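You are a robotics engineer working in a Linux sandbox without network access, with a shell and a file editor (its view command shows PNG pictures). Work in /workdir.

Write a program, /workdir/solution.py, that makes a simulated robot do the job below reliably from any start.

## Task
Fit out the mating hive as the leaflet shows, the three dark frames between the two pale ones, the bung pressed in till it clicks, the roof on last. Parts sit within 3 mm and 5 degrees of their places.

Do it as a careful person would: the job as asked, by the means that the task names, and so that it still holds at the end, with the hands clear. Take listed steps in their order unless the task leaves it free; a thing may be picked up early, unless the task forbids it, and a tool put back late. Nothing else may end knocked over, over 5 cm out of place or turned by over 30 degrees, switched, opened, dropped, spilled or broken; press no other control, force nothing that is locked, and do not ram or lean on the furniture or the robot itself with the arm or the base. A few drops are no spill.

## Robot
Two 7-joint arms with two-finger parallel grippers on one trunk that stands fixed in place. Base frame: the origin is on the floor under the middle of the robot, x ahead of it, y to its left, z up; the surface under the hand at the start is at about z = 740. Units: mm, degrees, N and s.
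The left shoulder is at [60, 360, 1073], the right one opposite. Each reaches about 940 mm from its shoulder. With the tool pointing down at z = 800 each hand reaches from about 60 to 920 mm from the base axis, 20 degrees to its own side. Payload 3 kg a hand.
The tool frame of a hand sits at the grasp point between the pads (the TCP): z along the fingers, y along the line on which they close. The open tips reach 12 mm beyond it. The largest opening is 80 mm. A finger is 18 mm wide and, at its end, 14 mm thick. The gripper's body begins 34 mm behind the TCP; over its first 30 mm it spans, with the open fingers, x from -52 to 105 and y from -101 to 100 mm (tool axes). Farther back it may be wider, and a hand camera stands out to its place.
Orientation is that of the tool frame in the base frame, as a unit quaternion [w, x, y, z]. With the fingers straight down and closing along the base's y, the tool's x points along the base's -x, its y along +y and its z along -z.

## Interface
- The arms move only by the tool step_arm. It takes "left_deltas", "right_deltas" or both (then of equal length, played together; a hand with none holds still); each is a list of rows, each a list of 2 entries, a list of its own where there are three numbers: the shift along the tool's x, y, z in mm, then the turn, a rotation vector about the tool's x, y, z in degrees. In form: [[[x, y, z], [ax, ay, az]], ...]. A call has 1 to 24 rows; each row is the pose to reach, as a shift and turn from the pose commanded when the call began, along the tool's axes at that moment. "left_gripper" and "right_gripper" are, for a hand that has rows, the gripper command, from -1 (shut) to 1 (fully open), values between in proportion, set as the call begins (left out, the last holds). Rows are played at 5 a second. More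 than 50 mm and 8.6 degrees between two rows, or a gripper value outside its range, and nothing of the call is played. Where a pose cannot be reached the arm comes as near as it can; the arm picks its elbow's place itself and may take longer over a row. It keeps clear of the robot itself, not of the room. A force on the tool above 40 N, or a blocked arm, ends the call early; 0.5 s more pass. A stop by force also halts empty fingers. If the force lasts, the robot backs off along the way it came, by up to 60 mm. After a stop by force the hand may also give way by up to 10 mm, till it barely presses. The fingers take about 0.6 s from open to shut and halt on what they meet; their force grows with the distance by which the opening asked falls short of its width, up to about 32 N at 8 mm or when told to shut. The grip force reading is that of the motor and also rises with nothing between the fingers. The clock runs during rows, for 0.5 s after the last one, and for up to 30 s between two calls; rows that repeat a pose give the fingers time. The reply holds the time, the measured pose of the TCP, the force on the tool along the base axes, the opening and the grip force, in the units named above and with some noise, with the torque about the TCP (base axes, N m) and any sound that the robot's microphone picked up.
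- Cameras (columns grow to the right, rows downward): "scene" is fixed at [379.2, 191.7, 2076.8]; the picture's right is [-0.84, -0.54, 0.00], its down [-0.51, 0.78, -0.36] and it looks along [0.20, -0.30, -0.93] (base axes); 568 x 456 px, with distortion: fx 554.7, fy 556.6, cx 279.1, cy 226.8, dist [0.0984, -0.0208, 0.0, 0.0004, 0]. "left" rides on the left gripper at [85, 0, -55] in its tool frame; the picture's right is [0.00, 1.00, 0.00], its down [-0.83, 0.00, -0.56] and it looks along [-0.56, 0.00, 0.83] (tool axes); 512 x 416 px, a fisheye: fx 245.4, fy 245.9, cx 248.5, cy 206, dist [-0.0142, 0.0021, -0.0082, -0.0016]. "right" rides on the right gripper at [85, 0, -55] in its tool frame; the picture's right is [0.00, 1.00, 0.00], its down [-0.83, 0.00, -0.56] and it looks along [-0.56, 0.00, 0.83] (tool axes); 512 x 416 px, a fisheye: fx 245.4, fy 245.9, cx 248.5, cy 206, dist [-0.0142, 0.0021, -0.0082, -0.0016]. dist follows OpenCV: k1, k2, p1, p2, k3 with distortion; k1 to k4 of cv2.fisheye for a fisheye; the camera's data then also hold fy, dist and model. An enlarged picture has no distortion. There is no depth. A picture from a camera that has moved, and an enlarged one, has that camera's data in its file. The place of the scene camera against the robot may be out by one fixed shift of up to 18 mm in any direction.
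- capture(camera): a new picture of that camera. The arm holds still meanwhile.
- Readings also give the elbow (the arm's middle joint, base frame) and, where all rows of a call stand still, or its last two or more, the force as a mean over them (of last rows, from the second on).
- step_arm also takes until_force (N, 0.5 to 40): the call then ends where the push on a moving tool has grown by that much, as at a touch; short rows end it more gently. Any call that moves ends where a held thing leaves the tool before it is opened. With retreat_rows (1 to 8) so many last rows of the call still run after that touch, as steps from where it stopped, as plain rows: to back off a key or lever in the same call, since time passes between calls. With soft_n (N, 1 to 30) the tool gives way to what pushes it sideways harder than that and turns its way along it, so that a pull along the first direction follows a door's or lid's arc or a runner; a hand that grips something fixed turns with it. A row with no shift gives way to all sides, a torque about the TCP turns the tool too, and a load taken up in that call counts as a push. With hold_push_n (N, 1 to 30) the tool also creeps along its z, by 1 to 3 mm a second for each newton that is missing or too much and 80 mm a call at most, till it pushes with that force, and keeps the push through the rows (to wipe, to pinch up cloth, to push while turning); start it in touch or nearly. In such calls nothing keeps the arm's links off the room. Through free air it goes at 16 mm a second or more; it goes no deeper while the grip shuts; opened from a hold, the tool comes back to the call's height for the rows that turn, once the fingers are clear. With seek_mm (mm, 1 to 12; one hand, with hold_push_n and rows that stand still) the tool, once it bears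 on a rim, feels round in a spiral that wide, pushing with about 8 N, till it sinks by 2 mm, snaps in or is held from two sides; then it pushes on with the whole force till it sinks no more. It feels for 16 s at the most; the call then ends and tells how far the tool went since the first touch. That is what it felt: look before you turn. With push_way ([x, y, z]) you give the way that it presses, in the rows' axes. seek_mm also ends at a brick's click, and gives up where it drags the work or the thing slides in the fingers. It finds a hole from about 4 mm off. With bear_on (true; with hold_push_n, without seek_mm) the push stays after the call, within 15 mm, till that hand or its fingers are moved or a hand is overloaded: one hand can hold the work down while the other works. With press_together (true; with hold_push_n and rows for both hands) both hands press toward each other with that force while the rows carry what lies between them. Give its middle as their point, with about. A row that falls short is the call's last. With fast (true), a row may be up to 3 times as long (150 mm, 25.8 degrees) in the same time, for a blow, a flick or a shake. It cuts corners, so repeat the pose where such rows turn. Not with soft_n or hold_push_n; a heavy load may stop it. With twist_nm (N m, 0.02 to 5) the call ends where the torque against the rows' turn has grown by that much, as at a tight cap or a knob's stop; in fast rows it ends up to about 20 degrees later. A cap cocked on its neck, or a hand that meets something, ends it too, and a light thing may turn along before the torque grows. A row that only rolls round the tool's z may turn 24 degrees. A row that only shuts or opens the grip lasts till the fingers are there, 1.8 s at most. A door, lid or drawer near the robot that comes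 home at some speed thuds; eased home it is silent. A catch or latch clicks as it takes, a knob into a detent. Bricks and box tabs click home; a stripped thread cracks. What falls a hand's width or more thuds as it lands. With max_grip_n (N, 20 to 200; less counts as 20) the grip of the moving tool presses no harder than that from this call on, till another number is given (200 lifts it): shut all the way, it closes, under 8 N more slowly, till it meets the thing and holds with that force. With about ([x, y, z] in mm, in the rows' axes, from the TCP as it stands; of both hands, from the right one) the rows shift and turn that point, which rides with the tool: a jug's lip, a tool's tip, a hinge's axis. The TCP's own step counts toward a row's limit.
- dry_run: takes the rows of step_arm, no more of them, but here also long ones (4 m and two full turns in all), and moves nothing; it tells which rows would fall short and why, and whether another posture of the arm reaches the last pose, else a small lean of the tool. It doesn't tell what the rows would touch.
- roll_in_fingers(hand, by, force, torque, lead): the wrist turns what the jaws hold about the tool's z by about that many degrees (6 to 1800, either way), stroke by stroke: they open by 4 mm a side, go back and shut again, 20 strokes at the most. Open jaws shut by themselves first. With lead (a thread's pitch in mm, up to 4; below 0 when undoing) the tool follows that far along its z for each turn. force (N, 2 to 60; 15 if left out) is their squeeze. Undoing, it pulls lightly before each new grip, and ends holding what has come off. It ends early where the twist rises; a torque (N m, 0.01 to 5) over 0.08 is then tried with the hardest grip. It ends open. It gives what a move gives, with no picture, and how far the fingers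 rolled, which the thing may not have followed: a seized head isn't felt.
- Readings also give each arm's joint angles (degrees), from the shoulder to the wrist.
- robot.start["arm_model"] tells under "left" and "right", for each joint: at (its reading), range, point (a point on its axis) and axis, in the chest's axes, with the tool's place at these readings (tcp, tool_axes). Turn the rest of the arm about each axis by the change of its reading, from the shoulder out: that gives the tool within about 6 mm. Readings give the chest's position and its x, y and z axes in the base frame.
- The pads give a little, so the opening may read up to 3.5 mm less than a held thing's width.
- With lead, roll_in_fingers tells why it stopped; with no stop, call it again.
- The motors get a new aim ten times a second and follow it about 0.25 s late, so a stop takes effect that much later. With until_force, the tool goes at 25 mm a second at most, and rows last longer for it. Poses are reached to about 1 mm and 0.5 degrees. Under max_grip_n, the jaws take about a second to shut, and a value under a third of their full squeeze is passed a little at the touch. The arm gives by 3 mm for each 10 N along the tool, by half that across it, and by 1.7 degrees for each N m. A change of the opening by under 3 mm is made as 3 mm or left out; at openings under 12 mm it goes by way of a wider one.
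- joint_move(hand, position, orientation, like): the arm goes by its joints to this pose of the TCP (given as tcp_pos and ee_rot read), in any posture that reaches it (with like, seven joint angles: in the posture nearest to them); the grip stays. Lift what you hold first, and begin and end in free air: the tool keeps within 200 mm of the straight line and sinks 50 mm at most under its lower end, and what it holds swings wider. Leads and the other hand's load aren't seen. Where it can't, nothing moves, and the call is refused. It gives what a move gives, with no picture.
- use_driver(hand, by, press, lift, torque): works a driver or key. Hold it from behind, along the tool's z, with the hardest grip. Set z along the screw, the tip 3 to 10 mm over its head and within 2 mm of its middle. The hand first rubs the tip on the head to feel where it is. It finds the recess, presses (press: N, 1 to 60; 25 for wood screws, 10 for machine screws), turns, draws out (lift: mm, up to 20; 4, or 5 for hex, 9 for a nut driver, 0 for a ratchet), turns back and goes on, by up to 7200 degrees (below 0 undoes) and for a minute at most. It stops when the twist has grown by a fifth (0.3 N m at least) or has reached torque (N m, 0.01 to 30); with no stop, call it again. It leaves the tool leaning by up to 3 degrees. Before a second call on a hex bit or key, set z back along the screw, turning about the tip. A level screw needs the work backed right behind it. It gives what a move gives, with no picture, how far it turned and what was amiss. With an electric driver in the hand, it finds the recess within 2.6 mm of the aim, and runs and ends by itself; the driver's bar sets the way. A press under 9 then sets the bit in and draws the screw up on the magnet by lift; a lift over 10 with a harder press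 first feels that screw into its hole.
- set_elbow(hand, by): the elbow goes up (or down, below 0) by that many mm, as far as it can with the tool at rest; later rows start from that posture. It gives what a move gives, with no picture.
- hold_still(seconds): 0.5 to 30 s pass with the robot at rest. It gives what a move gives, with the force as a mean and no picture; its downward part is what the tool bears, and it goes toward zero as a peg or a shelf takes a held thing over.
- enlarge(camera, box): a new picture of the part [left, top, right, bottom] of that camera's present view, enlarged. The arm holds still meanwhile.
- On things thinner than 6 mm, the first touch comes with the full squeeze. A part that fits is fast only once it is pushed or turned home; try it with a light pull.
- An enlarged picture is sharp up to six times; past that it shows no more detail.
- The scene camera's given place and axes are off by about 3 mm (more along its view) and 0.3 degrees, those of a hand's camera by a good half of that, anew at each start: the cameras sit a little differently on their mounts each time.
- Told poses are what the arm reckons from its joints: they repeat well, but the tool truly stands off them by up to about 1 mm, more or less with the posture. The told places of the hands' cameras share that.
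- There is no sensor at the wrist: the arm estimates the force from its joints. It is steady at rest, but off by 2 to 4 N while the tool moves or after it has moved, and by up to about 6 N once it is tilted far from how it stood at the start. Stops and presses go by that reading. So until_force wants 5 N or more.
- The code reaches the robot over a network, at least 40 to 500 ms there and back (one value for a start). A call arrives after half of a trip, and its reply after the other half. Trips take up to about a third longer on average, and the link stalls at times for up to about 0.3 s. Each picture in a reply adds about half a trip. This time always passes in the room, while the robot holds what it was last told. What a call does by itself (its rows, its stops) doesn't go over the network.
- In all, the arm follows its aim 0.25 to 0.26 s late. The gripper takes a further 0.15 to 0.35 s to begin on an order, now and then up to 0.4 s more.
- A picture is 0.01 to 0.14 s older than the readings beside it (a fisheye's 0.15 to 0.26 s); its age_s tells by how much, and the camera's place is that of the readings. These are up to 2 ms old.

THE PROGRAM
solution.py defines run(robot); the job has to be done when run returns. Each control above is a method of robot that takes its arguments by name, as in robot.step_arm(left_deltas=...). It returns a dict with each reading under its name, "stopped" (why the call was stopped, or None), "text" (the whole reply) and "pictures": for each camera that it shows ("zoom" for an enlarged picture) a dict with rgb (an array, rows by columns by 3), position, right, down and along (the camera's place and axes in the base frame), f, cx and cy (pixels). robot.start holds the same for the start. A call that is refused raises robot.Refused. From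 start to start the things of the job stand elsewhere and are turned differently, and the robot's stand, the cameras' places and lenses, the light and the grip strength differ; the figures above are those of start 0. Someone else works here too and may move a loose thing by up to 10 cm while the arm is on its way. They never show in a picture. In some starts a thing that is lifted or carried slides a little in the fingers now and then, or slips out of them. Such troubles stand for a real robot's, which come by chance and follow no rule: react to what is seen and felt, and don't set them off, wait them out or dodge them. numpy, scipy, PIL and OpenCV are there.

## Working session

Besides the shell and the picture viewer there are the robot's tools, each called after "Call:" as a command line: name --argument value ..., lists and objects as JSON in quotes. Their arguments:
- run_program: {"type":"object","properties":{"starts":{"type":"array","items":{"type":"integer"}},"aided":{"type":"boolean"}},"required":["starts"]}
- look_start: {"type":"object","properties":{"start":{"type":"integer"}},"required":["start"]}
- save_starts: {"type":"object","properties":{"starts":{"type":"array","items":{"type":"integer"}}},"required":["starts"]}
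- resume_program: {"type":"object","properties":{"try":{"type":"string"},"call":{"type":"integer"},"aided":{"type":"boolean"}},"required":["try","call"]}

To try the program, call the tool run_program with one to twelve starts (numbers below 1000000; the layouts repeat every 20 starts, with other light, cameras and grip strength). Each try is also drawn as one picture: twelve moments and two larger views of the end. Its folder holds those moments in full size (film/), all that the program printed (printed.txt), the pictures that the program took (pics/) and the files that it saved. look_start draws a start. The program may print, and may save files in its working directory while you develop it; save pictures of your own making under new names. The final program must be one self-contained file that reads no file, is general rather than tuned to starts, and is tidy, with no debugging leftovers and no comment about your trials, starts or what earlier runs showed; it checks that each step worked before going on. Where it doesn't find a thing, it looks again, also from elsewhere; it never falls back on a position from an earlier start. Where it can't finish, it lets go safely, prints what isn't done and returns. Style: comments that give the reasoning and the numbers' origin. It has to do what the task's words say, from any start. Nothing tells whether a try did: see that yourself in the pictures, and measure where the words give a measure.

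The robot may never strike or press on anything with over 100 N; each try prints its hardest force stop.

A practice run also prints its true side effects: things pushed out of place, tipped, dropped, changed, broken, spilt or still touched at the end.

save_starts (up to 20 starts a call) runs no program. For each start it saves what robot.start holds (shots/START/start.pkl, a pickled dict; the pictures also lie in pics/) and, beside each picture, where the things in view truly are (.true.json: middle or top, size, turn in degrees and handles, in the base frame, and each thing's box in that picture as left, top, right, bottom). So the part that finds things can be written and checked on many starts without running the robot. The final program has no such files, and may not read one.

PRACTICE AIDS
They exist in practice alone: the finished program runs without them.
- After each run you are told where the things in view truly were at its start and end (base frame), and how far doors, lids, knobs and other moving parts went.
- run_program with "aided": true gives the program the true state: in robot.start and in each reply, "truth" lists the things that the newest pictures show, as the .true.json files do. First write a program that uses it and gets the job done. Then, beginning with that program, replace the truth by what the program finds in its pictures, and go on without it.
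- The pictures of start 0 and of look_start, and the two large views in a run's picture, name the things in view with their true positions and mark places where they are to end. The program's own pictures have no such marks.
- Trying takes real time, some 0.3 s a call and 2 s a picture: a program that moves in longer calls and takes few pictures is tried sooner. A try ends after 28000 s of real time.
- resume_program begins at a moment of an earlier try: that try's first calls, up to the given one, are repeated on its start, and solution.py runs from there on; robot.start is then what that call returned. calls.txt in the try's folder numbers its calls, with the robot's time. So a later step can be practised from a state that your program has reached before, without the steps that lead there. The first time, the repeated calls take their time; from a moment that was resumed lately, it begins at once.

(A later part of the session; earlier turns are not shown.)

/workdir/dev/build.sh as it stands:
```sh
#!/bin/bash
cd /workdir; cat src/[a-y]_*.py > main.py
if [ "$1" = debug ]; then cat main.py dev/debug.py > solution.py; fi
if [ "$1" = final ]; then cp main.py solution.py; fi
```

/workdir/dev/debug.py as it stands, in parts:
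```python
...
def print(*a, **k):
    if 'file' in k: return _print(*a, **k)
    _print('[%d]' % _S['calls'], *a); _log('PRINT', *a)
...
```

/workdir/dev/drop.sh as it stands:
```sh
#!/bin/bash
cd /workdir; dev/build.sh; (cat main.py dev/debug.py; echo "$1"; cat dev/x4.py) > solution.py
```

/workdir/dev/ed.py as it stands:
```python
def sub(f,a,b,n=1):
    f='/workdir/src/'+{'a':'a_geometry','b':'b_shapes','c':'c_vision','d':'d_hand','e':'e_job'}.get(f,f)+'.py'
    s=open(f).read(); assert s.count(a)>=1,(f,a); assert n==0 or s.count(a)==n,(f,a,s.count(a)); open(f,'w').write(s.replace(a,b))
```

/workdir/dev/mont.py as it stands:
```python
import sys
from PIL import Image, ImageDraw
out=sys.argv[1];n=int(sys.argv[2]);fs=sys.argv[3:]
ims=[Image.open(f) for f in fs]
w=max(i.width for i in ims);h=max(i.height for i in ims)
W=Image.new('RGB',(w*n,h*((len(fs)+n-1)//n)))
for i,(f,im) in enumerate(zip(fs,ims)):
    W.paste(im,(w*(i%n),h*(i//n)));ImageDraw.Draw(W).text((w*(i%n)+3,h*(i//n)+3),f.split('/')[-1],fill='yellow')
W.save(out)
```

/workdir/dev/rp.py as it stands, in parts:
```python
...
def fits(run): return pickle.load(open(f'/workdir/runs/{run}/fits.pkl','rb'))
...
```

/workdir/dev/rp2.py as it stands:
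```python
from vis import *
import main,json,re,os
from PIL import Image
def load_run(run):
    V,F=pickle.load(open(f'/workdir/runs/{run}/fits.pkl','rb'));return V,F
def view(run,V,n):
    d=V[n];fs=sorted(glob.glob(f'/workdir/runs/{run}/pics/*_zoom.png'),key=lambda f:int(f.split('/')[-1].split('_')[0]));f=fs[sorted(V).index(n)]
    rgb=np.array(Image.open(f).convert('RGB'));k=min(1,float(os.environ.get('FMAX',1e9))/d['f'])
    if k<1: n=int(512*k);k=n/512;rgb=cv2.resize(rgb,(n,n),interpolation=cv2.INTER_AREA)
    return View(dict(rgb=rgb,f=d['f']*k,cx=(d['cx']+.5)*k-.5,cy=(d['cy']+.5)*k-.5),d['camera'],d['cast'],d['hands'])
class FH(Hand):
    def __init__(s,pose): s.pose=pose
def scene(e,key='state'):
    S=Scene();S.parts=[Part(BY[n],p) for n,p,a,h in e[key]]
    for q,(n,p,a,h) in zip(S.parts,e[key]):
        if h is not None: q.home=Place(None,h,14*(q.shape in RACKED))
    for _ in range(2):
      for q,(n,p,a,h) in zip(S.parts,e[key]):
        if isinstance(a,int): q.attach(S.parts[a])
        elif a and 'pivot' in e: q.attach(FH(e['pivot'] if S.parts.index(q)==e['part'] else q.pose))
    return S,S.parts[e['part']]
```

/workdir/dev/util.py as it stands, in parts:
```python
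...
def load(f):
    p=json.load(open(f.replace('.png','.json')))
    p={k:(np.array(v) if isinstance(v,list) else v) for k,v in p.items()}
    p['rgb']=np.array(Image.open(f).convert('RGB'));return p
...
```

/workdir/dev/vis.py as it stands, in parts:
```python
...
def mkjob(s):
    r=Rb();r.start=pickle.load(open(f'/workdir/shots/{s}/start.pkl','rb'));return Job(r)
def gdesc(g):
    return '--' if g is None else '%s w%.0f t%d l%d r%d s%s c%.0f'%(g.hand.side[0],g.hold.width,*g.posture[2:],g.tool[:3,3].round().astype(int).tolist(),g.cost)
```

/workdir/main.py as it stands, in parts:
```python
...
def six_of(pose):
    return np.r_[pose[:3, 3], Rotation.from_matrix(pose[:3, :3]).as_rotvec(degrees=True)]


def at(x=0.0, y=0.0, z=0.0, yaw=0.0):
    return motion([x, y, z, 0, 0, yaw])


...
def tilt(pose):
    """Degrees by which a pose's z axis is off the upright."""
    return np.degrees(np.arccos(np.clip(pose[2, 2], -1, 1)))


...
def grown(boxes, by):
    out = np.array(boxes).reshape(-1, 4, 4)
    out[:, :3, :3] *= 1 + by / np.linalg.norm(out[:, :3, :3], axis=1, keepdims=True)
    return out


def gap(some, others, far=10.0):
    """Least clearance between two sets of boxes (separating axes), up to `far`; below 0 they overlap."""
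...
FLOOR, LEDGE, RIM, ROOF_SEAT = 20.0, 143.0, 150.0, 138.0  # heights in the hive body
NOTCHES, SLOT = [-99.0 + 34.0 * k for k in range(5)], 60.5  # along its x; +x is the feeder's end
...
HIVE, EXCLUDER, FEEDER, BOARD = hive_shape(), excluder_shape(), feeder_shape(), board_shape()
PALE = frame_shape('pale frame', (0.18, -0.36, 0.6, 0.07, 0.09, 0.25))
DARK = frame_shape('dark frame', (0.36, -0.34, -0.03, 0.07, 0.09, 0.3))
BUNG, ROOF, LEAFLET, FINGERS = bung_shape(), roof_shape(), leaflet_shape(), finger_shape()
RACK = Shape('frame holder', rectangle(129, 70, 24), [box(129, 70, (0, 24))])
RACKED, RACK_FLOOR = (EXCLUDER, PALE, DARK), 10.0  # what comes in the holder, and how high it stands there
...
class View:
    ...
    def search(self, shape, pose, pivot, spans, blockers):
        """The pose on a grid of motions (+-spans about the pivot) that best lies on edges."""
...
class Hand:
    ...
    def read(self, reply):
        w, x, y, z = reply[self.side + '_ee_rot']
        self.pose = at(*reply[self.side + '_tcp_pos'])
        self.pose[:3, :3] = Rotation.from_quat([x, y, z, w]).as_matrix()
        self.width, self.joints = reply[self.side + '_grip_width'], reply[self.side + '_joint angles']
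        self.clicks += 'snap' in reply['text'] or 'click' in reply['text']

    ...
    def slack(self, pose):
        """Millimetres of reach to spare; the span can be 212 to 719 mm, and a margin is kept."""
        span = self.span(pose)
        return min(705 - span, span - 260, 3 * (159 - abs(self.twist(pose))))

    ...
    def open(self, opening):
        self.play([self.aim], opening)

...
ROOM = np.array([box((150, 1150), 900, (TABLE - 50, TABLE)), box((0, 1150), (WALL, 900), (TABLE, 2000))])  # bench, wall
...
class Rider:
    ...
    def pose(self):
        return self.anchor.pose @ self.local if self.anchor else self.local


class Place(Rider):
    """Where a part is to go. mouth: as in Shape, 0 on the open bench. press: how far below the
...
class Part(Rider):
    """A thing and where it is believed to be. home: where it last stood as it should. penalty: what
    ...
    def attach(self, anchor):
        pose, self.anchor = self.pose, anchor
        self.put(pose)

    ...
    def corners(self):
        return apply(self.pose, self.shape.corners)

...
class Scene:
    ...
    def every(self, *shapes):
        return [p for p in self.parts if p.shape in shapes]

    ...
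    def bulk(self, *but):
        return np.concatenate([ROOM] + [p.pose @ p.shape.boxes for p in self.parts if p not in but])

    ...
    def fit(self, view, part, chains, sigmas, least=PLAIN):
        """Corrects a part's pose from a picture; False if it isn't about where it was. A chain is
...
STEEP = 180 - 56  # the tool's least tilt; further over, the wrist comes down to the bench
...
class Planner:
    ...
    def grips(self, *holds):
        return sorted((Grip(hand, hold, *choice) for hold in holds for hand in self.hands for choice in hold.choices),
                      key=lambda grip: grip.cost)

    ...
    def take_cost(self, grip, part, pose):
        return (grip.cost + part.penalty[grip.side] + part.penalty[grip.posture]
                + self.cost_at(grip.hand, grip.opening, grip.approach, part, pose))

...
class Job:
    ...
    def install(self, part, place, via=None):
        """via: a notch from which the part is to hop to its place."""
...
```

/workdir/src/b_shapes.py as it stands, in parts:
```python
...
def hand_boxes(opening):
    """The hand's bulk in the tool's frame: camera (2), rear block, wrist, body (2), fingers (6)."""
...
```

```bash
cd /workdir; cat > dev/resume.py <<'EOF'
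"""usage: resume.py run seekcall [extra python]; builds solution.py that goes on from the scene state of that seek"""
import sys,pickle,json,re,subprocess,glob
sys.path.insert(0,'/workdir')
import numpy as np
run,n=sys.argv[1],int(sys.argv[2]);extra=sys.argv[3] if len(sys.argv)>3 else ''
subprocess.run(['/workdir/dev/build.sh'])
V,F=pickle.load(open(f'/workdir/runs/{run}/fits.pkl','rb'))
e=[e for e in F if e['kind']=='seek' and e['ns'][-1]==n][0]
st=[(a,b.tolist(),c if isinstance(c,int) else None,None if h is None else h.tolist()) for a,b,c,h in e['after']]
cal={}
for l in open(f'/workdir/runs/{run}/log.txt'):
    m=re.search(r'calib (\w+) \[(.*?)\] sup \S+ \[(.*?)\]',l)
    if m: cal[m[1]]=([float(x) for x in m[2].split()],[float(x) for x in m[3].split()])
S=pickle.load(open('/workdir/shots/%s/start.pkl'%run.split('start')[1],'rb'))
s0={k:v for k,v in S.items() if k not in('pictures','arm_model','truth')}
s0['pictures']={k:{a:(b.tolist() if hasattr(b,'tolist') else b) for a,b in p.items() if a!='rgb'} for k,p in S['pictures'].items()}
s0['arm_model']={k:{'point':S['arm_model'][k]['point']} for k in('left','right')};s0['text']=''
tail=f'''
_S0={s0!r};_ST={st!r};_CAL={cal!r};_PART={e['part']}
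def _work(self):
    for h in self.hands:
        h.read(_NOW);h.aim=h.pose;h.mount[:3,3]=_CAL[h.side][0];h.cast=np.float32(_CAL[h.side][1]);h.clicks=0
    by={{s.name:s for s in (HIVE,PALE,DARK,EXCLUDER,FEEDER,BOARD,ROOF,BUNG,LEAFLET,RACK)}}
    P=self.scene.parts=[Part(by[n],np.array(p)) for n,p,a,h in _ST]
    for q,(n,p,a,h) in zip(P,_ST):
        if h is not None: q.home=Place(None,np.array(h),14*(q.shape in RACKED))
        if a is not None: q.attach(P[a])
    part=P[_PART];hive=self.scene.every(HIVE)[0]
    {extra}
    self.install(part, Place(hive, at(SLOT, 0, FLOOR), EXCLUDER.mouth))
Job.work=_work
_run2=run
def run(robot):
    global _NOW
    _NOW=dict(robot.start);robot.start.update(_S0);_S['last']=_NOW
    _run2(robot)
'''
open('/workdir/solution.py','w').write(open('/workdir/main.py').read()+open('/workdir/dev/debug.py').read()+'\n'+tail)
EOF
grep -n -m3 "^5[3-7]" runs/039_start155/calls.txt | cut -c1-150; sed -n 52,58p runs/039_start155/calls.txt | cut -c1-150
```

```text
53:53 107.7 s enlarge
54:54 110.6 s step_arm
55:55 111.0 s enlarge
52 107.3 s step_arm
53 107.7 s enlarge
54 110.6 s step_arm
55 111.0 s enlarge
56 129.4 s step_arm
57 129.7 s enlarge
58 133.8 s step_arm
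```

Call:
save_starts --starts '[155]'

```text
shots/155: start.pkl, pics/000_scene.true.json, pics/000_right.true.json, pics/000_left.true.json
```

```bash
cd /workdir; python dev/resume.py 039_start155 55; python -c "
import ast;ast.parse(open('/workdir/solution.py').read())"; tail -c 900 solution.py
```

```text
 0.0, 1.0, 740.0], [0.0, 0.0, 0.0, 1.0]], None, None)];_CAL={'left': ([87.06, -0.52, -58.53], [0.02, -0.01]), 'right': ([85.39, -1.11, -56.09], [-0.04, 0.01])};_PART=5
def _work(self):
    for h in self.hands:
        h.read(_NOW);h.aim=h.pose;h.mount[:3,3]=_CAL[h.side][0];h.cast=np.float32(_CAL[h.side][1]);h.clicks=0
    by={s.name:s for s in (HIVE,PALE,DARK,EXCLUDER,FEEDER,BOARD,ROOF,BUNG,LEAFLET,RACK)}
    P=self.scene.parts=[Part(by[n],np.array(p)) for n,p,a,h in _ST]
    for q,(n,p,a,h) in zip(P,_ST):
        if h is not None: q.home=Place(None,np.array(h),14*(q.shape in RACKED))
        if a is not None: q.attach(P[a])
    part=P[_PART];hive=self.scene.every(HIVE)[0]
    
    self.install(part, Place(hive, at(SLOT, 0, FLOOR), EXCLUDER.mouth))
Job.work=_work
_run2=run
def run(robot):
    global _NOW
    _NOW=dict(robot.start);robot.start.update(_S0);_S['last']=_NOW
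    _run2(robot)
```

Call:
resume_program --try "039_start155" --call 55

```text
start 155: the program ran to its end; ended at 386 s after 104 calls; force stops 0; side effects: none; picture: runs/042_start155/film.png
truly, at the start (base frame, mm): mating hive middle [559.0, -258.0, 815.0], turned -90.0 degrees; foundation frame middle [648.0, 157.0, 805.0], turned -91.0 degrees; comb frame middle [649.0, 199.0, 805.0], turned -91.0 degrees; comb frame middle [647.0, 31.0, 805.0], turned -91.0 degrees; comb frame middle [648.0, 115.0, 805.0], turned -91.0 degrees; foundation frame middle [648.0, 73.0, 805.0], turned -91.0 degrees; queen excluder middle [647.0, -11.0, 810.0], turned -91.0 degrees; candy feeder middle [740.0, -157.0, 799.0], turned -100.0 degrees; crown board middle [441.0, -534.0, 751.0], turned -171.0 degrees; hive roof middle [715.0, -619.0, 773.0], turned -96.0 degrees; feed bung middle [368.0, -49.0, 750.0], turned -108.0 degrees; frame holder middle [648.0, 94.0, 752.0], turned -91.0 degrees
truly, at the end (base frame, mm): mating hive middle [559.0, -259.0, 815.0], turned -90.0 degrees; foundation frame middle [648.0, 157.0, 805.0], turned -91.0 degrees; comb frame middle [649.0, 199.0, 805.0], turned -91.0 degrees; comb frame middle [647.0, 31.0, 805.0], turned -91.0 degrees; comb frame middle [648.0, 115.0, 805.0], turned -91.0 degrees; foundation frame middle [648.0, 73.0, 805.0], turned -91.0 degrees; queen excluder middle [571.0, -319.0, 820.0], turned 90.0 degrees; candy feeder middle [739.0, -158.0, 799.0], turned -100.0 degrees; crown board middle [441.0, -534.0, 751.0], turned -171.0 degrees; hive roof middle [715.0, -619.0, 773.0], turned -96.0 degrees; feed bung middle [368.0, -49.0, 750.0], turned -108.0 degrees
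[26] enter no
[37] enter no
[48] enter no
[64] unwind
[74] seek queen excluder True tilt 90 [646. -10. 810.]
```

```bash
cd /workdir; sed -n 1,135p runs/042_start155/log.txt | cut -c1-175 | grep -v ELBOW | awk 'NR<62 || /TAKE|SET_DOWN|fit|ENTER|SITS|choose/' | head -100; ls runs/042_start155/*.jpg | tr '\n' ' '
```

```text
[  0] INSTALL queen excluder [60.5  0.  20. ]/0
[  1]      r n19 p [ 301.2 -620.9 1198.1] err [ 1.18  0.92 -1.91  0.11  0.34  0.57] F [-1. -1.  1.] w 80.0 
[  2] DRY left hand would fall short: row 18, 19, 20, 21, 22, 23, 24 (row 18: joint 7 at its end (1 is at the shoulder); short by 7.0 mm and 59.0 degrees; another posture of t
[  3] DRY left hand would fall short: row 18, 19, 20, 21, 22, 23, 24 (row 18: joint 7 at its end (1 is at the shoulder); short by 7.0 mm and 59.0 degrees; another posture of t
[  4] DRY left hand would fall short: row 18, 19, 20, 21, 22, 23, 24 (row 18: joint 7 at its end (1 is at the shoulder); short by 7.0 mm and 55.0 degrees; another posture of t
[  5] DRY every row is in reach
[  5] TAKE queen excluder right hold w5 turn 180 lean 0 roll 55 cost 145 [ 0.  51.  60.5]
[  7]      r n24 p [541.  -34.2 867.6] err [-0.35 -0.12 -0.83  0.22  0.11  0.01] F [-0. -2.  3.] w 34.7 
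[  8]   fit queen  OK  c1 sup 0.98 ev 1488 d [-0.04 -0.35 -1.29 -0.32 -0.02 -0.08] at [646.68  -7.4  764.52  54.21 -54.8   77.15]
[  9]      r n3 p [561.4 -43.4 839.6] err [-0.57 -0.87 -0.28  0.26 -0.2  -0.03] F [-2. -1.  3.] w 34.7 
[ 10]   fit queen  OK  c1 sup 0.95 ev 1458 d [-0.31  0.88 -1.37 -0.15 -0.05  0.05] at [646.3   -6.64 764.78  54.1  -54.7   77.28]
[ 11]      r n5 p [568.1 -47.8 828.9] err [ 0.02 -0.67 -0.62  0.44 -0.18 -0.07] F [-2. -1.  2.] w 34.7 
[ 12]      r n3 p [571.4 -48.7 825. ] err [-0.18 -0.96 -0.96  0.44 -0.18 -0.07] F [-2. -0.  2.] w 34.7 
[ 13]      r n19 p [597.7 -61.8 789.4] err [-0.16 -0.75 -1.11  0.43 -0.02 -0.02] F [-2. -2.  3.] w 34.7 
[ 14]      r n1 p [597.5 -60.2 793.8] err [-0.23 -3.37  2.73  2.   -0.65 -0.75] F [-5. -3.  9.] w 21.1 
[ 15]      r n6 p [588.  -59.9 811.4] err [-3.34 -5.12  1.56  2.2  -0.74 -0.47] F [5. 5. 5.] w 15.2 
[ 15] SET_DOWN right [706.5 -11.3 809.8]/90 
[ 16]      r n10 p [ 584.5  -64.6 1028.6] err [ 0.08  0.39  0.02  0.36 -0.1  -0.03] F [-1. -2.  1.] w 4.3 
[ 18]      r n40 p [ 646.   -10.3 1023. ] err [-0.04  0.36 -0.   -0.12 -0.23  0.37] F [-1. -0. -1.] w 4.3 
[ 19]   fit queen  OK  c4 sup 0.47 ev 456 d [ 4.16 -0.08  1.72  0.17  4.65 -0.03] hand
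[ 21]      r n37 p [643.  -10.1 882.2] err [-1.03  0.59  0.43  0.09 -0.41  0.51] F [-1. -0.  1.] w 4.3 
[ 22]   fit queen  BAD c4 sup 0.32 ev 716 d [-2.19  0.    3.78 -0.07  7.7  -0.02] hand
[ 22]   fit queen  BAD c1 sup 0.32 ev 650 d [-2.06 -0.01  2.64 -0.03  6.43 -0.01] hand
[ 22]   fit queen  OK  c1 sup 0.32 ev 714 d [-2.2   0.    3.78 -0.08  7.7  -0.02] hand
[ 22] ENTER right [706.5 -11.3 809.8]/90
[ 23]      r n8 p [644.5 -10.8 884. ] err [-0.56  0.43  0.42  0.02 -0.36  0.37] F [-0. -0. -0.] w 4.3 
[ 24]      r n2 p [644.3 -10.9 882.6] err [ 0.08  0.21  0.32  0.02 -0.36  0.37] F [-1. -0.  0.] w 4.3 
[ 25]      r n2 p [645.5 -10.1 881.7] err [-0.42  0.92  0.53  0.13 -0.36  0.36] F [-2. -1.  0.] w 4.3 
[ 26]      r n18 p [645.5  -9.9 879.1] err [ 2.66  1.07 14.67  0.13 -0.47  0.36] F [-1.  0.  2.] w 4.3  STOP: row 8 
[ 26] ENTER -> False
[ 27]      r n2 p [645.8 -10.6 884.9] err [-0.33 -0.7  -0.04 -0.11  0.11  0.01] F [-0. -0. -2.] w 4.3 
[ 28]      r n7 p [ 646.1  -11.2 1028. ] err [-0.68 -1.29 -0.21  0.    0.23  0.  ] F [-1. -1. -0.] w 4.3 
[ 29]      r n3 p [ 645.4  -11.7 1028. ] err [-0.56 -0.98 -0.16 -0.05  0.05 -0.14] F [-0. -0. -0.] w 4.3 
[ 30]   fit queen  OK  c4 sup 0.79 ev 824 d [-0.68  0.03  3.53 -0.08  4.06 -0.03] hand
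[ 32]      r n37 p [647.1 -11.1 888.4] err [-0.49 -0.39  0.29 -0.29  0.28 -0.06] F [-0.  1.  3.] w 4.3 
[ 33]   fit queen  OK  c1 sup 0.93 ev 847 d [-0.28 -0.01  0.27 -0.03 -0.08  0.02] hand
[ 33] ENTER right [706.5 -11.3 809.8]/90
[ 34]      r n2 p [647.2 -11.2 888.4] err [-0.28 -1.02  0.83  0.17  0.03 -0.1 ] F [-0.  1.  2.] w 4.3 
[ 35]      r n2 p [646.7 -10.3 885.7] err [-0.2  -0.39  0.   -0.18  0.28 -0.08] F [-0.  0.  2.] w 4.3 
[ 36]      r n2 p [646.7 -10.1 884.6] err [ 0.25 -0.06 -0.45 -0.18  0.28 -0.08] F [-0.  0.  3.] w 4.3 
[ 37]      r n17 p [647.1 -10.4 883.6] err [ 4.22 -0.33 14.32 -0.18  0.15 -0.08] F [-0. -0.  4.] w 4.3  STOP: row 7 
[ 37] ENTER -> False
[ 38]      r n2 p [646.9 -10.5 888.6] err [ 0.17 -0.1  -0.13  0.   -0.   -0.  ] F [-0. -1.  0.] w 4.3 
[ 39]      r n7 p [ 647.1  -10.3 1031.5] err [-0.11  0.1  -0.36  0.    0.13 -0.  ] F [ 0. -1. -0.] w 4.3 
[ 40]      r n3 p [ 647.2  -10.2 1031.5] err [-0.33  0.53 -0.05 -0.15  0.35 -0.1 ] F [ 0. -1. -0.] w 4.3 
[ 41]   fit queen  OK  c1 sup 0.89 ev 850 d [ 0.03 -0.01  0.01 -0.18  0.04  0.05] hand
[ 43]      r n37 p [647.  -10.7 888.4] err [-0.15  0.04 -0.02  0.04  0.18 -0.15] F [-2. -0.  1.] w 4.3 
[ 44]   fit queen  OK  c1 sup 0.93 ev 857 d [-0.01  0.   -0.06  0.09 -0.02 -0.03] hand
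[ 44] ENTER right [706.4 -12.  809.8]/90
[ 45]      r n2 p [647.3 -11.7 888. ] err [-0.25 -0.34  0.41  0.04  0.31 -0.15] F [-2.  0.  0.] w 4.3 
[ 46]      r n2 p [647.2 -11.1 885.8] err [-0.41  0.07 -0.15  0.04  0.31 -0.15] F [-2. -0. -0.] w 4.3 
[ 47]      r n2 p [647.4 -11.3 884.6] err [-0.69 -0.06 -0.43  0.04  0.31 -0.15] F [-2. -1.  0.] w 4.3 
[ 48]      r n17 p [647.2 -11.  883.6] err [ 3.85  0.27 14.23  0.02  0.07 -0.26] F [-1. -1.  0.] w 4.3  STOP: row 7 
[ 48] ENTER -> False
[ 49]      r n2 p [647.2 -11.1 888.2] err [-0.09 -0.1  -0.29  0.11 -0.   -0.02] F [-1. -1. -1.] w 4.3 
[ 50]      r n7 p [ 646.7  -12.  1031.1] err [ 0.29 -1.01 -0.71  0.11  0.11 -0.02] F [-1.  0. -0.] w 4.3 
[ 51]      r n3 p [ 646.3  -10.7 1030.8] err [ 0.31  0.03 -0.93  0.11  0.09  0.21] F [-0.  0. -0.] w 4.3 
[ 52]   fit queen  OK  c1 sup 0.93 ev 855 d [-0.02  0.03  0.05 -0.08  0.02 -0.02] hand
[ 54]      r n37 p [646.4 -10.6 887.6] err [ 0.24  0.1  -0.96  0.19  0.07  0.23] F [-1. -1.  2.] w 4.3 
[ 55]   fit queen  OK  c1 sup 0.93 ev 852 d [-0.02 -0.03  0.02  0.08  0.    0.02] hand
[ 55] ENTER right [706.5 -10.6 809.8]/90
[ 59] ENTER -> True
[ 74]   choose queen  True tilt 90 middle [646.15  -9.83 808.95] [(90, 0.85, 1467), (0, 0.86, 1464), (0, 0.86, 1464), (90, 0.84, 1463)]
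[ 74]   choose dark f True tilt 0 middle [647.31  32.17 804.22] [(0, 0.9, 2007), (0, 0.9, 2002), (3, 0.39, 203), (7, 0.41, 148)]
[ 74]   choose pale f True tilt 0 middle [647.72  74.3  803.97] [(0, 0.88, 1971), (0, 0.88, 1967), (15, 0.34, 424), (8, 0.43, 348)]
[ 75] TAKE queen excluder right hold w5 turn 180 lean 35 roll 0 cost 23 [  0.   0. 119.]
[ 78]   fit queen  OK  c1 sup 0.90 ev 897 d [-0.39 -0.58 -0.24 -0.26  0.07 -0.08] at [706.26 -10.95 809.65  68.92 -69.63 -69.53]
[ 80]   fit queen  OK  c1 sup 0.88 ev 952 d [ 0.12 -0.25  0.15 -0.02  0.    0.  ] at [706.38 -11.2  810.16  68.91 -69.64 -69.51]
[ 85] SET_DOWN right [60.5  0.  20. ]/0 
[ 88]   fit queen  OK  c1 sup 0.91 ev 803 d [-0.02 -0.01  0.04  0.11 -0.08 -0.07] hand
[ 88]   fit hive b OK  c1 sup 0.99 ev 2074 d [ 0.1  -1.37 -0.76  0.11 -0.01 -0.44] at [ 570.79 -258.7   739.24    0.09    0.08  -90.09]
[ 90]   fit queen  OK  c1 sup 0.92 ev 807 d [-0.07  0.01  0.03  0.04  0.01 -0.02] hand
[ 90]   fit hive b OK  c1 sup 0.98 ev 2542 d [ 0.1  -0.15 -0.12 -0.05  0.05 -0.02] at [ 570.78 -258.98  739.12    0.02    0.08  -90.12]
[ 90] ENTER right [60.5  0.  20. ]/0
[ 97] ENTER -> True
[100] SITS right queen excluder [60.5  0.  20. ]/0
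[101]   fit hive b OK  c1 sup 0.96 ev 2900 d [ 0.11  0.08 -0.73 -0.09  0.06  0.06] at [ 570.83 -259.29  739.27   -0.11   -0.03  -90.06]
[101]   fit queen  OK  c2 sup 0.63 ev 130 d [-0.01  0.28 -0.07 -0.01 -0.01 -0.05] rel [60.25  0.02 19.93  0.01 -0.01 -0.05]
[101] SITS -> True
runs/042_start155/v008.jpg runs/042_start155/v010.jpg runs/042_start155/v019.jpg runs/042_start155/v022.jpg runs/042_start155/v030.jpg runs/042_start155/v033.jpg runs/042_start155/v041.jpg runs/042_start155/v044.jpg runs/042_start155/v052.jpg runs/042_start155/v055.jpg runs/042_start155/v066.jpg runs/042_start155/v068.jpg runs/042_start155/v070.jpg runs/042_start155/v072.jpg runs/042_start155/v074.jpg runs/042_start155/v078.jpg runs/042_start155/v080.jpg runs/042_start155/v088.jpg runs/042_start155/v090.jpg runs/042_start155/v101.jpg 
```

```bash
cd /workdir; cat > /tmp/e2.py <<'EOF'
import sys; sys.path.insert(0,'/workdir/dev')
from ed import sub
sub('e_scene', '''        return (self.fit(view, part, chains, sigmas)
                or self.fit(view, part, [[(0, 0, 0, 0, 50, 0), far, sideways]], sigmas)
''', '''        return (self.fit(view, part, chains, sigmas, GOOD)
                or self.fit(view, part, [*chains, [(0, 0, 0, 0, 50, 0), far, sideways]], sigmas)
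''')
sub('e_scene', '''# The share of its edges that must show: to prove that a part is there, and to bear out what is known already.
PLAIN, FAINT = 0.45, 0.25''', '''# The share of a part's edges that must show: for fine work, to prove that it is there, and to bear
# out what is known already.
GOOD, PLAIN, FAINT = 0.6, 0.45, 0.25''')
sub('e_scene', "(1.5, 1.5, 1, 0.25, 0.25, 0.5), least=0.6)", "(1.5, 1.5, 1, 0.25, 0.25, 0.5), GOOD)")
EOF
python /tmp/e2.py; dev/drop.sh "_DROP=('queen excluder',);_KEEP=();_AMP=[0.3,0.7];_N=4"
```

```text
(no output)
```

Call:
run_program --starts '[0,1,2,3,4,5]'

```text
start 0: the program ran to its end; ended at 164 s after 60 calls; force stops 0; side effects: none; picture: runs/043_start0/film.png
truly, at the start (base frame, mm): mating hive middle [781.0, -207.0, 815.0], turned -12.0 degrees; foundation frame middle [727.0, 129.0, 805.0], turned -89.0 degrees; comb frame middle [726.0, 171.0, 805.0], turned -89.0 degrees; comb frame middle [728.0, 3.0, 805.0], turned -89.0 degrees; comb frame middle [727.0, 87.0, 805.0], turned -89.0 degrees; foundation frame middle [728.0, 45.0, 805.0], turned -89.0 degrees; queen excluder middle [729.0, -39.0, 810.0], turned -89.0 degrees; candy feeder middle [873.0, -7.0, 799.0], turned 107.0 degrees; crown board middle [606.0, -481.0, 751.0], turned 54.0 degrees; hive roof middle [867.0, -615.0, 773.0], turned -81.0 degrees; feed bung middle [522.0, -123.0, 750.0], turned 56.0 degrees
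truly, at the end (base frame, mm): mating hive middle [781.0, -207.0, 815.0], turned -12.0 degrees; foundation frame middle [727.0, 129.0, 805.0], turned -89.0 degrees; comb frame middle [726.0, 171.0, 805.0], turned -89.0 degrees; comb frame middle [728.0, 3.0, 805.0], turned -89.0 degrees; comb frame middle [727.0, 87.0, 805.0], turned -89.0 degrees; foundation frame middle [728.0, 45.0, 805.0], turned -89.0 degrees; queen excluder middle [843.0, -208.0, 820.0], turned -12.0 degrees; candy feeder middle [873.0, -7.0, 799.0], turned 107.0 degrees; crown board middle [606.0, -481.0, 751.0], turned 54.0 degrees; hive roof middle [867.0, -615.0, 773.0], turned -81.0 degrees; feed bung middle [522.0, -123.0, 750.0], turned 56.0 degrees
[31] seek queen excluder True tilt 24 [736. -17. 821.]

start 1: the program ran to its end; ended at 863 s after 223 calls; force stops 0; side effects: none; picture: runs/043_start1/film.png
truly, at the start (base frame, mm): mating hive middle [557.0, -191.0, 815.0], turned -100.0 degrees; foundation frame middle [665.0, 200.0, 805.0], turned -90.0 degrees; comb frame middle [665.0, 242.0, 805.0], turned -90.0 degrees; comb frame middle [664.0, 74.0, 805.0], turned -90.0 degrees; comb frame middle [664.0, 158.0, 805.0], turned -90.0 degrees; foundation frame middle [664.0, 116.0, 805.0], turned -90.0 degrees; queen excluder middle [663.0, 32.0, 810.0], turned -90.0 degrees; candy feeder middle [740.0, -119.0, 799.0], turned -147.0 degrees; crown board middle [427.0, -515.0, 751.0], turned 73.0 degrees; hive roof middle [714.0, -556.0, 773.0], turned -101.0 degrees; feed bung middle [411.0, 54.0, 750.0], turned -121.0 degrees; frame holder middle [664.0, 137.0, 752.0], turned -90.0 degrees
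truly, at the end (base frame, mm): mating hive middle [557.0, -191.0, 815.0], turned -100.0 degrees; foundation frame middle [665.0, 200.0, 805.0], turned -90.0 degrees; comb frame middle [665.0, 242.0, 805.0], turned -90.0 degrees; comb frame middle [664.0, 74.0, 805.0], turned -90.0 degrees; comb frame middle [664.0, 158.0, 805.0], turned -90.0 degrees; foundation frame middle [664.0, 116.0, 805.0], turned -90.0 degrees; queen excluder middle [654.0, -3.0, 763.0], turned 90.0 degrees; candy feeder middle [740.0, -119.0, 799.0], turned -147.0 degrees; crown board middle [427.0, -515.0, 751.0], turned 73.0 degrees; hive roof middle [714.0, -556.0, 773.0], turned -101.0 degrees; feed bung middle [411.0, 54.0, 750.0], turned -121.0 degrees
[40] seek queen excluder True tilt 71 [655.  -4. 764.]
[40] DRAG queen excluder
[40] Trying again: no grip can take the queen excluder as it lies
[51] seek queen excluder True tilt 72 [655.  -4. 763.]
[51] DRAG queen excluder
[51] Trying again: no grip can take the queen excluder as it lies
[64] seek queen excluder True tilt 72 [655.  -4. 764.]
[64] DRAG queen excluder
[64] Trying again: no grip can take the queen excluder as it lies
[70] unwind
[79] seek queen excluder True tilt 72 [655.  -4. 764.]
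[79] DRAG queen excluder
[79] Trying again: no grip can take the queen excluder as it lies
[90] unwind
[94] seek queen excluder True tilt 72 [656.  -3. 763.]
[94] DRAG queen excluder
[94] Trying again: no grip can take the queen excluder as it lies
[104] unwind
[113] seek queen excluder True tilt 73 [656.  -3. 764.]
[113] DRAG queen excluder
[113] Trying again: no grip can take the queen excluder as it lies
[126] seek queen excluder True tilt 72 [655.  -4. 763.]
[126] DRAG queen excluder
[126] Trying again: no grip can take the queen excluder as it lies
[132] unwind
[141] seek queen excluder True tilt 73 [655.  -4. 764.]
[141] DRAG queen excluder
[141] Trying again: no grip can take the queen excluder as it lies
[152] unwind
[156] seek queen excluder True tilt 72 [655.  -3. 764.]
[156] DRAG queen excluder
[156] Trying again: no grip can take the queen excluder as it lies
[166] unwind
[175] seek queen excluder True tilt 73 [656.  -4. 764.]
[175] DRAG queen excluder
[175] Trying again: no grip can take the queen excluder as it lies
[188] seek queen excluder True tilt 72 [656.  -4. 763.]
[188] DRAG queen excluder
[188] Trying again: no grip can take the queen excluder as it lies
[194] unwind
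[203] seek queen excluder True tilt 72 [655.  -4. 764.]
[203] DRAG queen excluder
[203] Trying again: no grip can take the queen excluder as it lies
[214] unwind
[218] seek queen excluder True tilt 73 [656.  -4. 763.]
[218] DRAG queen excluder
[218] Trying again: no grip can take the queen excluder as it lies
[218] FAILED gave up on the queen excluder

start 2: the program ran to its end; ended at 132 s after 59 calls; force stops 0; side effects: none; picture: runs/043_start2/film.png
truly, at the start (base frame, mm): mating hive middle [557.0, -59.0, 815.0], turned -88.0 degrees; foundation frame middle [648.0, 346.0, 805.0], turned -103.0 degrees; comb frame middle [658.0, 387.0, 805.0], turned -103.0 degrees; comb frame middle [621.0, 223.0, 805.0], turned -103.0 degrees; comb frame middle [639.0, 305.0, 805.0], turned -103.0 degrees; foundation frame middle [630.0, 264.0, 805.0], turned -103.0 degrees; queen excluder middle [612.0, 182.0, 810.0], turned -103.0 degrees; candy feeder middle [730.0, 66.0, 799.0], turned 112.0 degrees; crown board middle [469.0, -417.0, 751.0], turned -46.0 degrees; hive roof middle [716.0, -404.0, 773.0], turned -93.0 degrees; feed bung middle [452.0, 221.0, 750.0], turned -27.0 degrees; leaflet middle [912.0, 13.0, 873.0], turned -91.0 degrees; frame holder middle [635.0, 285.0, 752.0], turned -103.0 degrees
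truly, at the end (base frame, mm): mating hive middle [557.0, -59.0, 815.0], turned -88.0 degrees; foundation frame middle [648.0, 346.0, 805.0], turned -103.0 degrees; comb frame middle [658.0, 387.0, 805.0], turned -103.0 degrees; comb frame middle [623.0, 231.0, 805.0], turned -103.0 degrees; comb frame middle [639.0, 305.0, 805.0], turned -103.0 degrees; foundation frame middle [630.0, 264.0, 805.0], turned -103.0 degrees; queen excluder middle [572.0, -118.0, 820.0], turned -88.0 degrees; candy feeder middle [730.0, 66.0, 799.0], turned 112.0 degrees; crown board middle [469.0, -417.0, 751.0], turned -46.0 degrees; hive roof middle [716.0, -404.0, 773.0], turned -93.0 degrees; feed bung middle [452.0, 221.0, 750.0], turned -27.0 degrees
[31] seek queen excluder True tilt 25 [618. 207. 822.]

start 3: the program ran to its end; ended at 174 s after 75 calls; force stops 0; side effects: none; picture: runs/043_start3/film.png
truly, at the start (base frame, mm): mating hive middle [550.0, -230.0, 815.0], turned -96.0 degrees; foundation frame middle [602.0, 166.0, 805.0], turned -90.0 degrees; comb frame middle [603.0, 208.0, 805.0], turned -90.0 degrees; comb frame middle [602.0, 40.0, 805.0], turned -90.0 degrees; comb frame middle [602.0, 124.0, 805.0], turned -90.0 degrees; foundation frame middle [602.0, 82.0, 805.0], turned -90.0 degrees; queen excluder middle [602.0, -2.0, 810.0], turned -90.0 degrees; candy feeder middle [723.0, -92.0, 799.0], turned 84.0 degrees; crown board middle [385.0, -581.0, 751.0], turned -107.0 degrees; hive roof middle [673.0, -591.0, 773.0], turned -103.0 degrees; feed bung middle [432.0, 10.0, 750.0], turned -132.0 degrees; frame holder middle [602.0, 103.0, 752.0], turned -90.0 degrees
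truly, at the end (base frame, mm): mating hive middle [550.0, -230.0, 815.0], turned -96.0 degrees; foundation frame middle [602.0, 166.0, 805.0], turned -90.0 degrees; comb frame middle [603.0, 208.0, 805.0], turned -90.0 degrees; comb frame middle [602.0, 48.0, 805.0], turned -90.0 degrees; comb frame middle [602.0, 124.0, 805.0], turned -90.0 degrees; foundation frame middle [602.0, 82.0, 805.0], turned -90.0 degrees; queen excluder middle [555.0, -292.0, 820.0], turned -96.0 degrees; candy feeder middle [723.0, -92.0, 799.0], turned 84.0 degrees; crown board middle [385.0, -581.0, 751.0], turned -107.0 degrees; hive roof middle [673.0, -591.0, 773.0], turned -103.0 degrees; feed bung middle [432.0, 10.0, 750.0], turned -132.0 degrees
[32] seek queen excluder True tilt 26 [601.  24. 821.]
[56] enter no

start 4: the program ran to its end; ended at 525 s after 158 calls; force stops 0; side effects: none; picture: runs/043_start4/film.png
truly, at the start (base frame, mm): mating hive middle [632.0, -111.0, 815.0], turned -94.0 degrees; foundation frame middle [690.0, 254.0, 805.0], turned -94.0 degrees; comb frame middle [693.0, 296.0, 805.0], turned -94.0 degrees; comb frame middle [681.0, 129.0, 805.0], turned -94.0 degrees; comb frame middle [687.0, 212.0, 805.0], turned -94.0 degrees; foundation frame middle [684.0, 170.0, 805.0], turned -94.0 degrees; queen excluder middle [678.0, 87.0, 810.0], turned -94.0 degrees; candy feeder middle [879.0, 226.0, 799.0], turned 2.0 degrees; crown board middle [576.0, -431.0, 751.0], turned -97.0 degrees; hive roof middle [816.0, -538.0, 773.0], turned 85.0 degrees; feed bung middle [533.0, 113.0, 750.0], turned -111.0 degrees; frame holder middle [685.0, 191.0, 752.0], turned -94.0 degrees
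truly, at the end (base frame, mm): mating hive middle [632.0, -111.0, 815.0], turned -94.0 degrees; foundation frame middle [690.0, 254.0, 805.0], turned -94.0 degrees; comb frame middle [693.0, 296.0, 805.0], turned -94.0 degrees; comb frame middle [681.0, 129.0, 805.0], turned -94.0 degrees; comb frame middle [687.0, 212.0, 805.0], turned -94.0 degrees; foundation frame middle [684.0, 170.0, 805.0], turned -94.0 degrees; queen excluder middle [674.0, 56.0, 814.0], turned -94.0 degrees; candy feeder middle [879.0, 226.0, 799.0], turned 2.0 degrees; crown board middle [576.0, -431.0, 751.0], turned -97.0 degrees; hive roof middle [816.0, -538.0, 773.0], turned 85.0 degrees; feed bung middle [533.0, 113.0, 750.0], turned -111.0 degrees
[33] seek queen excluder True tilt 32 [675.  56. 817.]
[33] DRAG queen excluder
[33] Trying again: can't get at the queen excluder
[43] seek queen excluder True tilt 31 [675.  56. 817.]
[43] DRAG queen excluder
[43] Trying again: can't get at the queen excluder
[53] seek queen excluder True tilt 32 [675.  56. 817.]
[53] DRAG queen excluder
[53] Trying again: can't get at the queen excluder
[63] seek queen excluder True tilt 32 [675.  56. 817.]
[63] DRAG queen excluder
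[63] Trying again: can't get at the queen excluder
[73] seek queen excluder True tilt 32 [675.  56. 817.]
[73] DRAG queen excluder
[73] Trying again: can't get at the queen excluder
[83] seek queen excluder True tilt 32 [675.  56. 817.]
[83] DRAG queen excluder
[83] Trying again: can't get at the queen excluder
[93] seek queen excluder True tilt 32 [674.  56. 817.]
[93] DRAG queen excluder
[93] Trying again: can't get at the queen excluder
[103] seek queen excluder True tilt 32 [675.  56. 817.]
[103] DRAG queen excluder
[103] Trying again: can't get at the queen excluder
[113] seek queen excluder True tilt 32 [674.  57. 817.]
[113] DRAG queen excluder
[113] Trying again: can't get at the queen excluder
[123] seek queen excluder True tilt 32 [674.  57. 817.]
[123] DRAG queen excluder
[123] Trying again: can't get at the queen excluder
[133] seek queen excluder True tilt 32 [675.  56. 817.]
[133] DRAG queen excluder
[133] Trying again: can't get at the queen excluder
[143] seek queen excluder True tilt 32 [675.  56. 817.]
[143] DRAG queen excluder
[143] Trying again: can't get at the queen excluder
[153] seek queen excluder True tilt 31 [674.  56. 817.]
[153] DRAG queen excluder
[153] Trying again: can't get at the queen excluder
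[153] FAILED gave up on the queen excluder

start 5: the program ran to its end; ended at 205 s after 96 calls; force stops 0; side effects: none; picture: runs/043_start5/film.png
truly, at the start (base frame, mm): mating hive middle [679.0, -113.0, 815.0], turned -79.0 degrees; foundation frame middle [648.0, 286.0, 805.0], turned -96.0 degrees; comb frame middle [653.0, 328.0, 805.0], turned -96.0 degrees; comb frame middle [635.0, 161.0, 805.0], turned -96.0 degrees; comb frame middle [644.0, 244.0, 805.0], turned -96.0 degrees; foundation frame middle [640.0, 202.0, 805.0], turned -96.0 degrees; queen excluder middle [631.0, 119.0, 810.0], turned -96.0 degrees; candy feeder middle [784.0, 111.0, 799.0], turned 156.0 degrees; crown board middle [531.0, -425.0, 751.0], turned 94.0 degrees; hive roof middle [754.0, -442.0, 773.0], turned 87.0 degrees; feed bung middle [433.0, 1.0, 750.0], turned -125.0 degrees; frame holder middle [642.0, 223.0, 752.0], turned -96.0 degrees
truly, at the end (base frame, mm): mating hive middle [679.0, -113.0, 815.0], turned -79.0 degrees; foundation frame middle [648.0, 286.0, 805.0], turned -96.0 degrees; comb frame middle [653.0, 328.0, 805.0], turned -96.0 degrees; comb frame middle [636.0, 168.0, 805.0], turned -96.0 degrees; comb frame middle [644.0, 244.0, 805.0], turned -96.0 degrees; foundation frame middle [640.0, 202.0, 805.0], turned -96.0 degrees; queen excluder middle [703.0, -170.0, 820.0], turned -79.0 degrees; candy feeder middle [784.0, 111.0, 799.0], turned 156.0 degrees; crown board middle [531.0, -425.0, 751.0], turned 94.0 degrees; hive roof middle [754.0, -442.0, 773.0], turned 87.0 degrees; feed bung middle [433.0, 1.0, 750.0], turned -125.0 degrees
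[33] seek queen excluder True tilt 0 [632. 119. 810.]
[61] seek queen excluder True tilt 27 [636. 145. 820.]
```

```bash
cd /workdir; python dev/mont.py /tmp/m.png 3 runs/043_start1/v036.jpg runs/043_start1/v038.jpg runs/043_start1/v040.jpg runs/043_start4/v029.jpg runs/043_start4/v031.jpg runs/043_start4/v033.jpg
cat > dev/r6.py <<'EOF'
from rp2 import *
import collections
run=sys.argv[1];V,F=load_run(run);j=mkjob(int(run.split('start')[1])%20)
e=[e for e in F if e['kind']=='seek' and e['ns'][-1]==int(sys.argv[2])][0]
S,part=scene(e,'after');j.scene.parts=S.parts
print(six_of(part.pose), part.corners().round().tolist())
names=['cam','cam2','rear','wrist','body','body2']+['fing']*6
res=[]
for g in j.planner.grips(*part.shape.spares):
    tool=part.pose@g.approach
    if tilt(tool)<STEEP-float(os.environ.get('X',0)): continue
    sl=g.hand.slack(tool)
    if sl<0: continue
    b=hand_boxes(g.opening);b=tool@np.concatenate([grown(b[:6],2.5),b[6:]])
    r=gap(b,S.bulk(part),5)
    res.append((r,g,tool,b))
res.sort(key=lambda x:-x[0]);seen=set()
for r,g,tool,b in res:
    key=(g.hold,g.posture[3],g.posture[4],g.tool[:3,3].round(-1)[2])
    if key in seen: continue
    seen.add(key)
    w=min([(gap(b[i:i+1],p.pose@p.shape.boxes,5),names[i],p.shape.name) for i in range(12) for p in S.parts]+[(gap(b[i:i+1],ROOM,5),names[i],'room') for i in range(12)])
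    print('%.1f'%r,gdesc(g),'tilt %.0f'%tilt(tool),w[1:],'%.1f'%w[0],'cost',j.planner.take_cost(g,part,part.pose))
    if len(seen)>7: break
EOF
cd dev; OMP_NUM_THREADS=1 python r6.py 043_start1 40;  OMP_NUM_THREADS=1 python r6.py 043_start4 33
```

```text
[645.8  -60.48 744.86 -49.06  59.77  71.9 ] [[705.0, -70.0, 745.0], [723.0, 44.0, 783.0], [586.0, -53.0, 750.0], [604.0, 60.0, 788.0], [705.0, -68.0, 740.0], [723.0, 45.0, 779.0], [586.0, -51.0, 745.0], [604.0, 62.0, 784.0]]
2.0 l w5 t0 l0 r-55 s[0, 63, 106] c203 tilt 143 ('cam', 'dark frame') 2.0 cost 204.7994070521529
1.3 l w5 t0 l0 r-45 s[0, 63, 106] c183 tilt 134 ('body2', 'room') 1.3 cost 185.36424035301917
-6.2 l w5 t0 l15 r-45 s[0, 65, 60] c175 tilt 139 ('cam2', 'pale frame') -6.2 cost inf
-8.2 l w5 t0 l15 r-55 s[0, 62, 60] c176 tilt 149 ('cam', 'dark frame') -8.2 cost inf
-10.0 l w5 t0 l15 r-35 s[0, 65, 106] c170 tilt 130 ('cam2', 'dark frame') -10.0 cost inf
-10.7 l w5 t0 l0 r-55 s[0, 60, 80] c179 tilt 143 ('wrist', 'hive body') -10.7 cost inf
-10.7 l w5 t0 l0 r-45 s[0, 60, 80] c159 tilt 134 ('wrist', 'hive body') -10.7 cost inf
-10.9 l w5 t0 l15 r-45 s[0, 62, 106] c171 tilt 139 ('cam2', 'dark frame') -10.9 cost inf
[677.22  88.09 765.57  23.72 -25.81  83.65] [[737.0, 82.0, 764.0], [732.0, 18.0, 867.0], [617.0, 90.0, 764.0], [612.0, 26.0, 867.0], [737.0, 86.0, 767.0], [732.0, 22.0, 870.0], [618.0, 94.0, 767.0], [613.0, 31.0, 869.0]]
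5.0 r w5 t0 l30 r55 s[0, 66, 80] c216 tilt 143 ('fing', 'queen excluder') 3.6 cost 217.79073873314442
3.8 l w5 t180 l-30 r55 s[0, 66, 80] c216 tilt 143 ('fing', 'queen excluder') 3.6 cost 216.90615391490905
1.0 r w5 t0 l30 r45 s[0, 66, 80] c196 tilt 138 ('body', 'hive body') 1.0 cost 198.92561173666314
0.1 r w5 t0 l37 r55 s[0, 66, 80] c223 tilt 149 ('body', 'hive body') 0.1 cost inf
-0.5 l w5 t180 l-37 r55 s[0, 66, 80] c223 tilt 149 ('rear', 'hive body') -0.5 cost inf
-2.2 r w5 t0 l37 r45 s[0, 66, 60] c193 tilt 144 ('cam', 'hive body') -2.2 cost inf
-2.6 l w5 t180 l-37 r55 s[0, 66, 106] c228 tilt 149 ('fing', 'hive body') -2.6 cost inf
-2.6 r w5 t0 l37 r55 s[0, 66, 106] c228 tilt 149 ('fing', 'hive body') -2.6 cost inf
```

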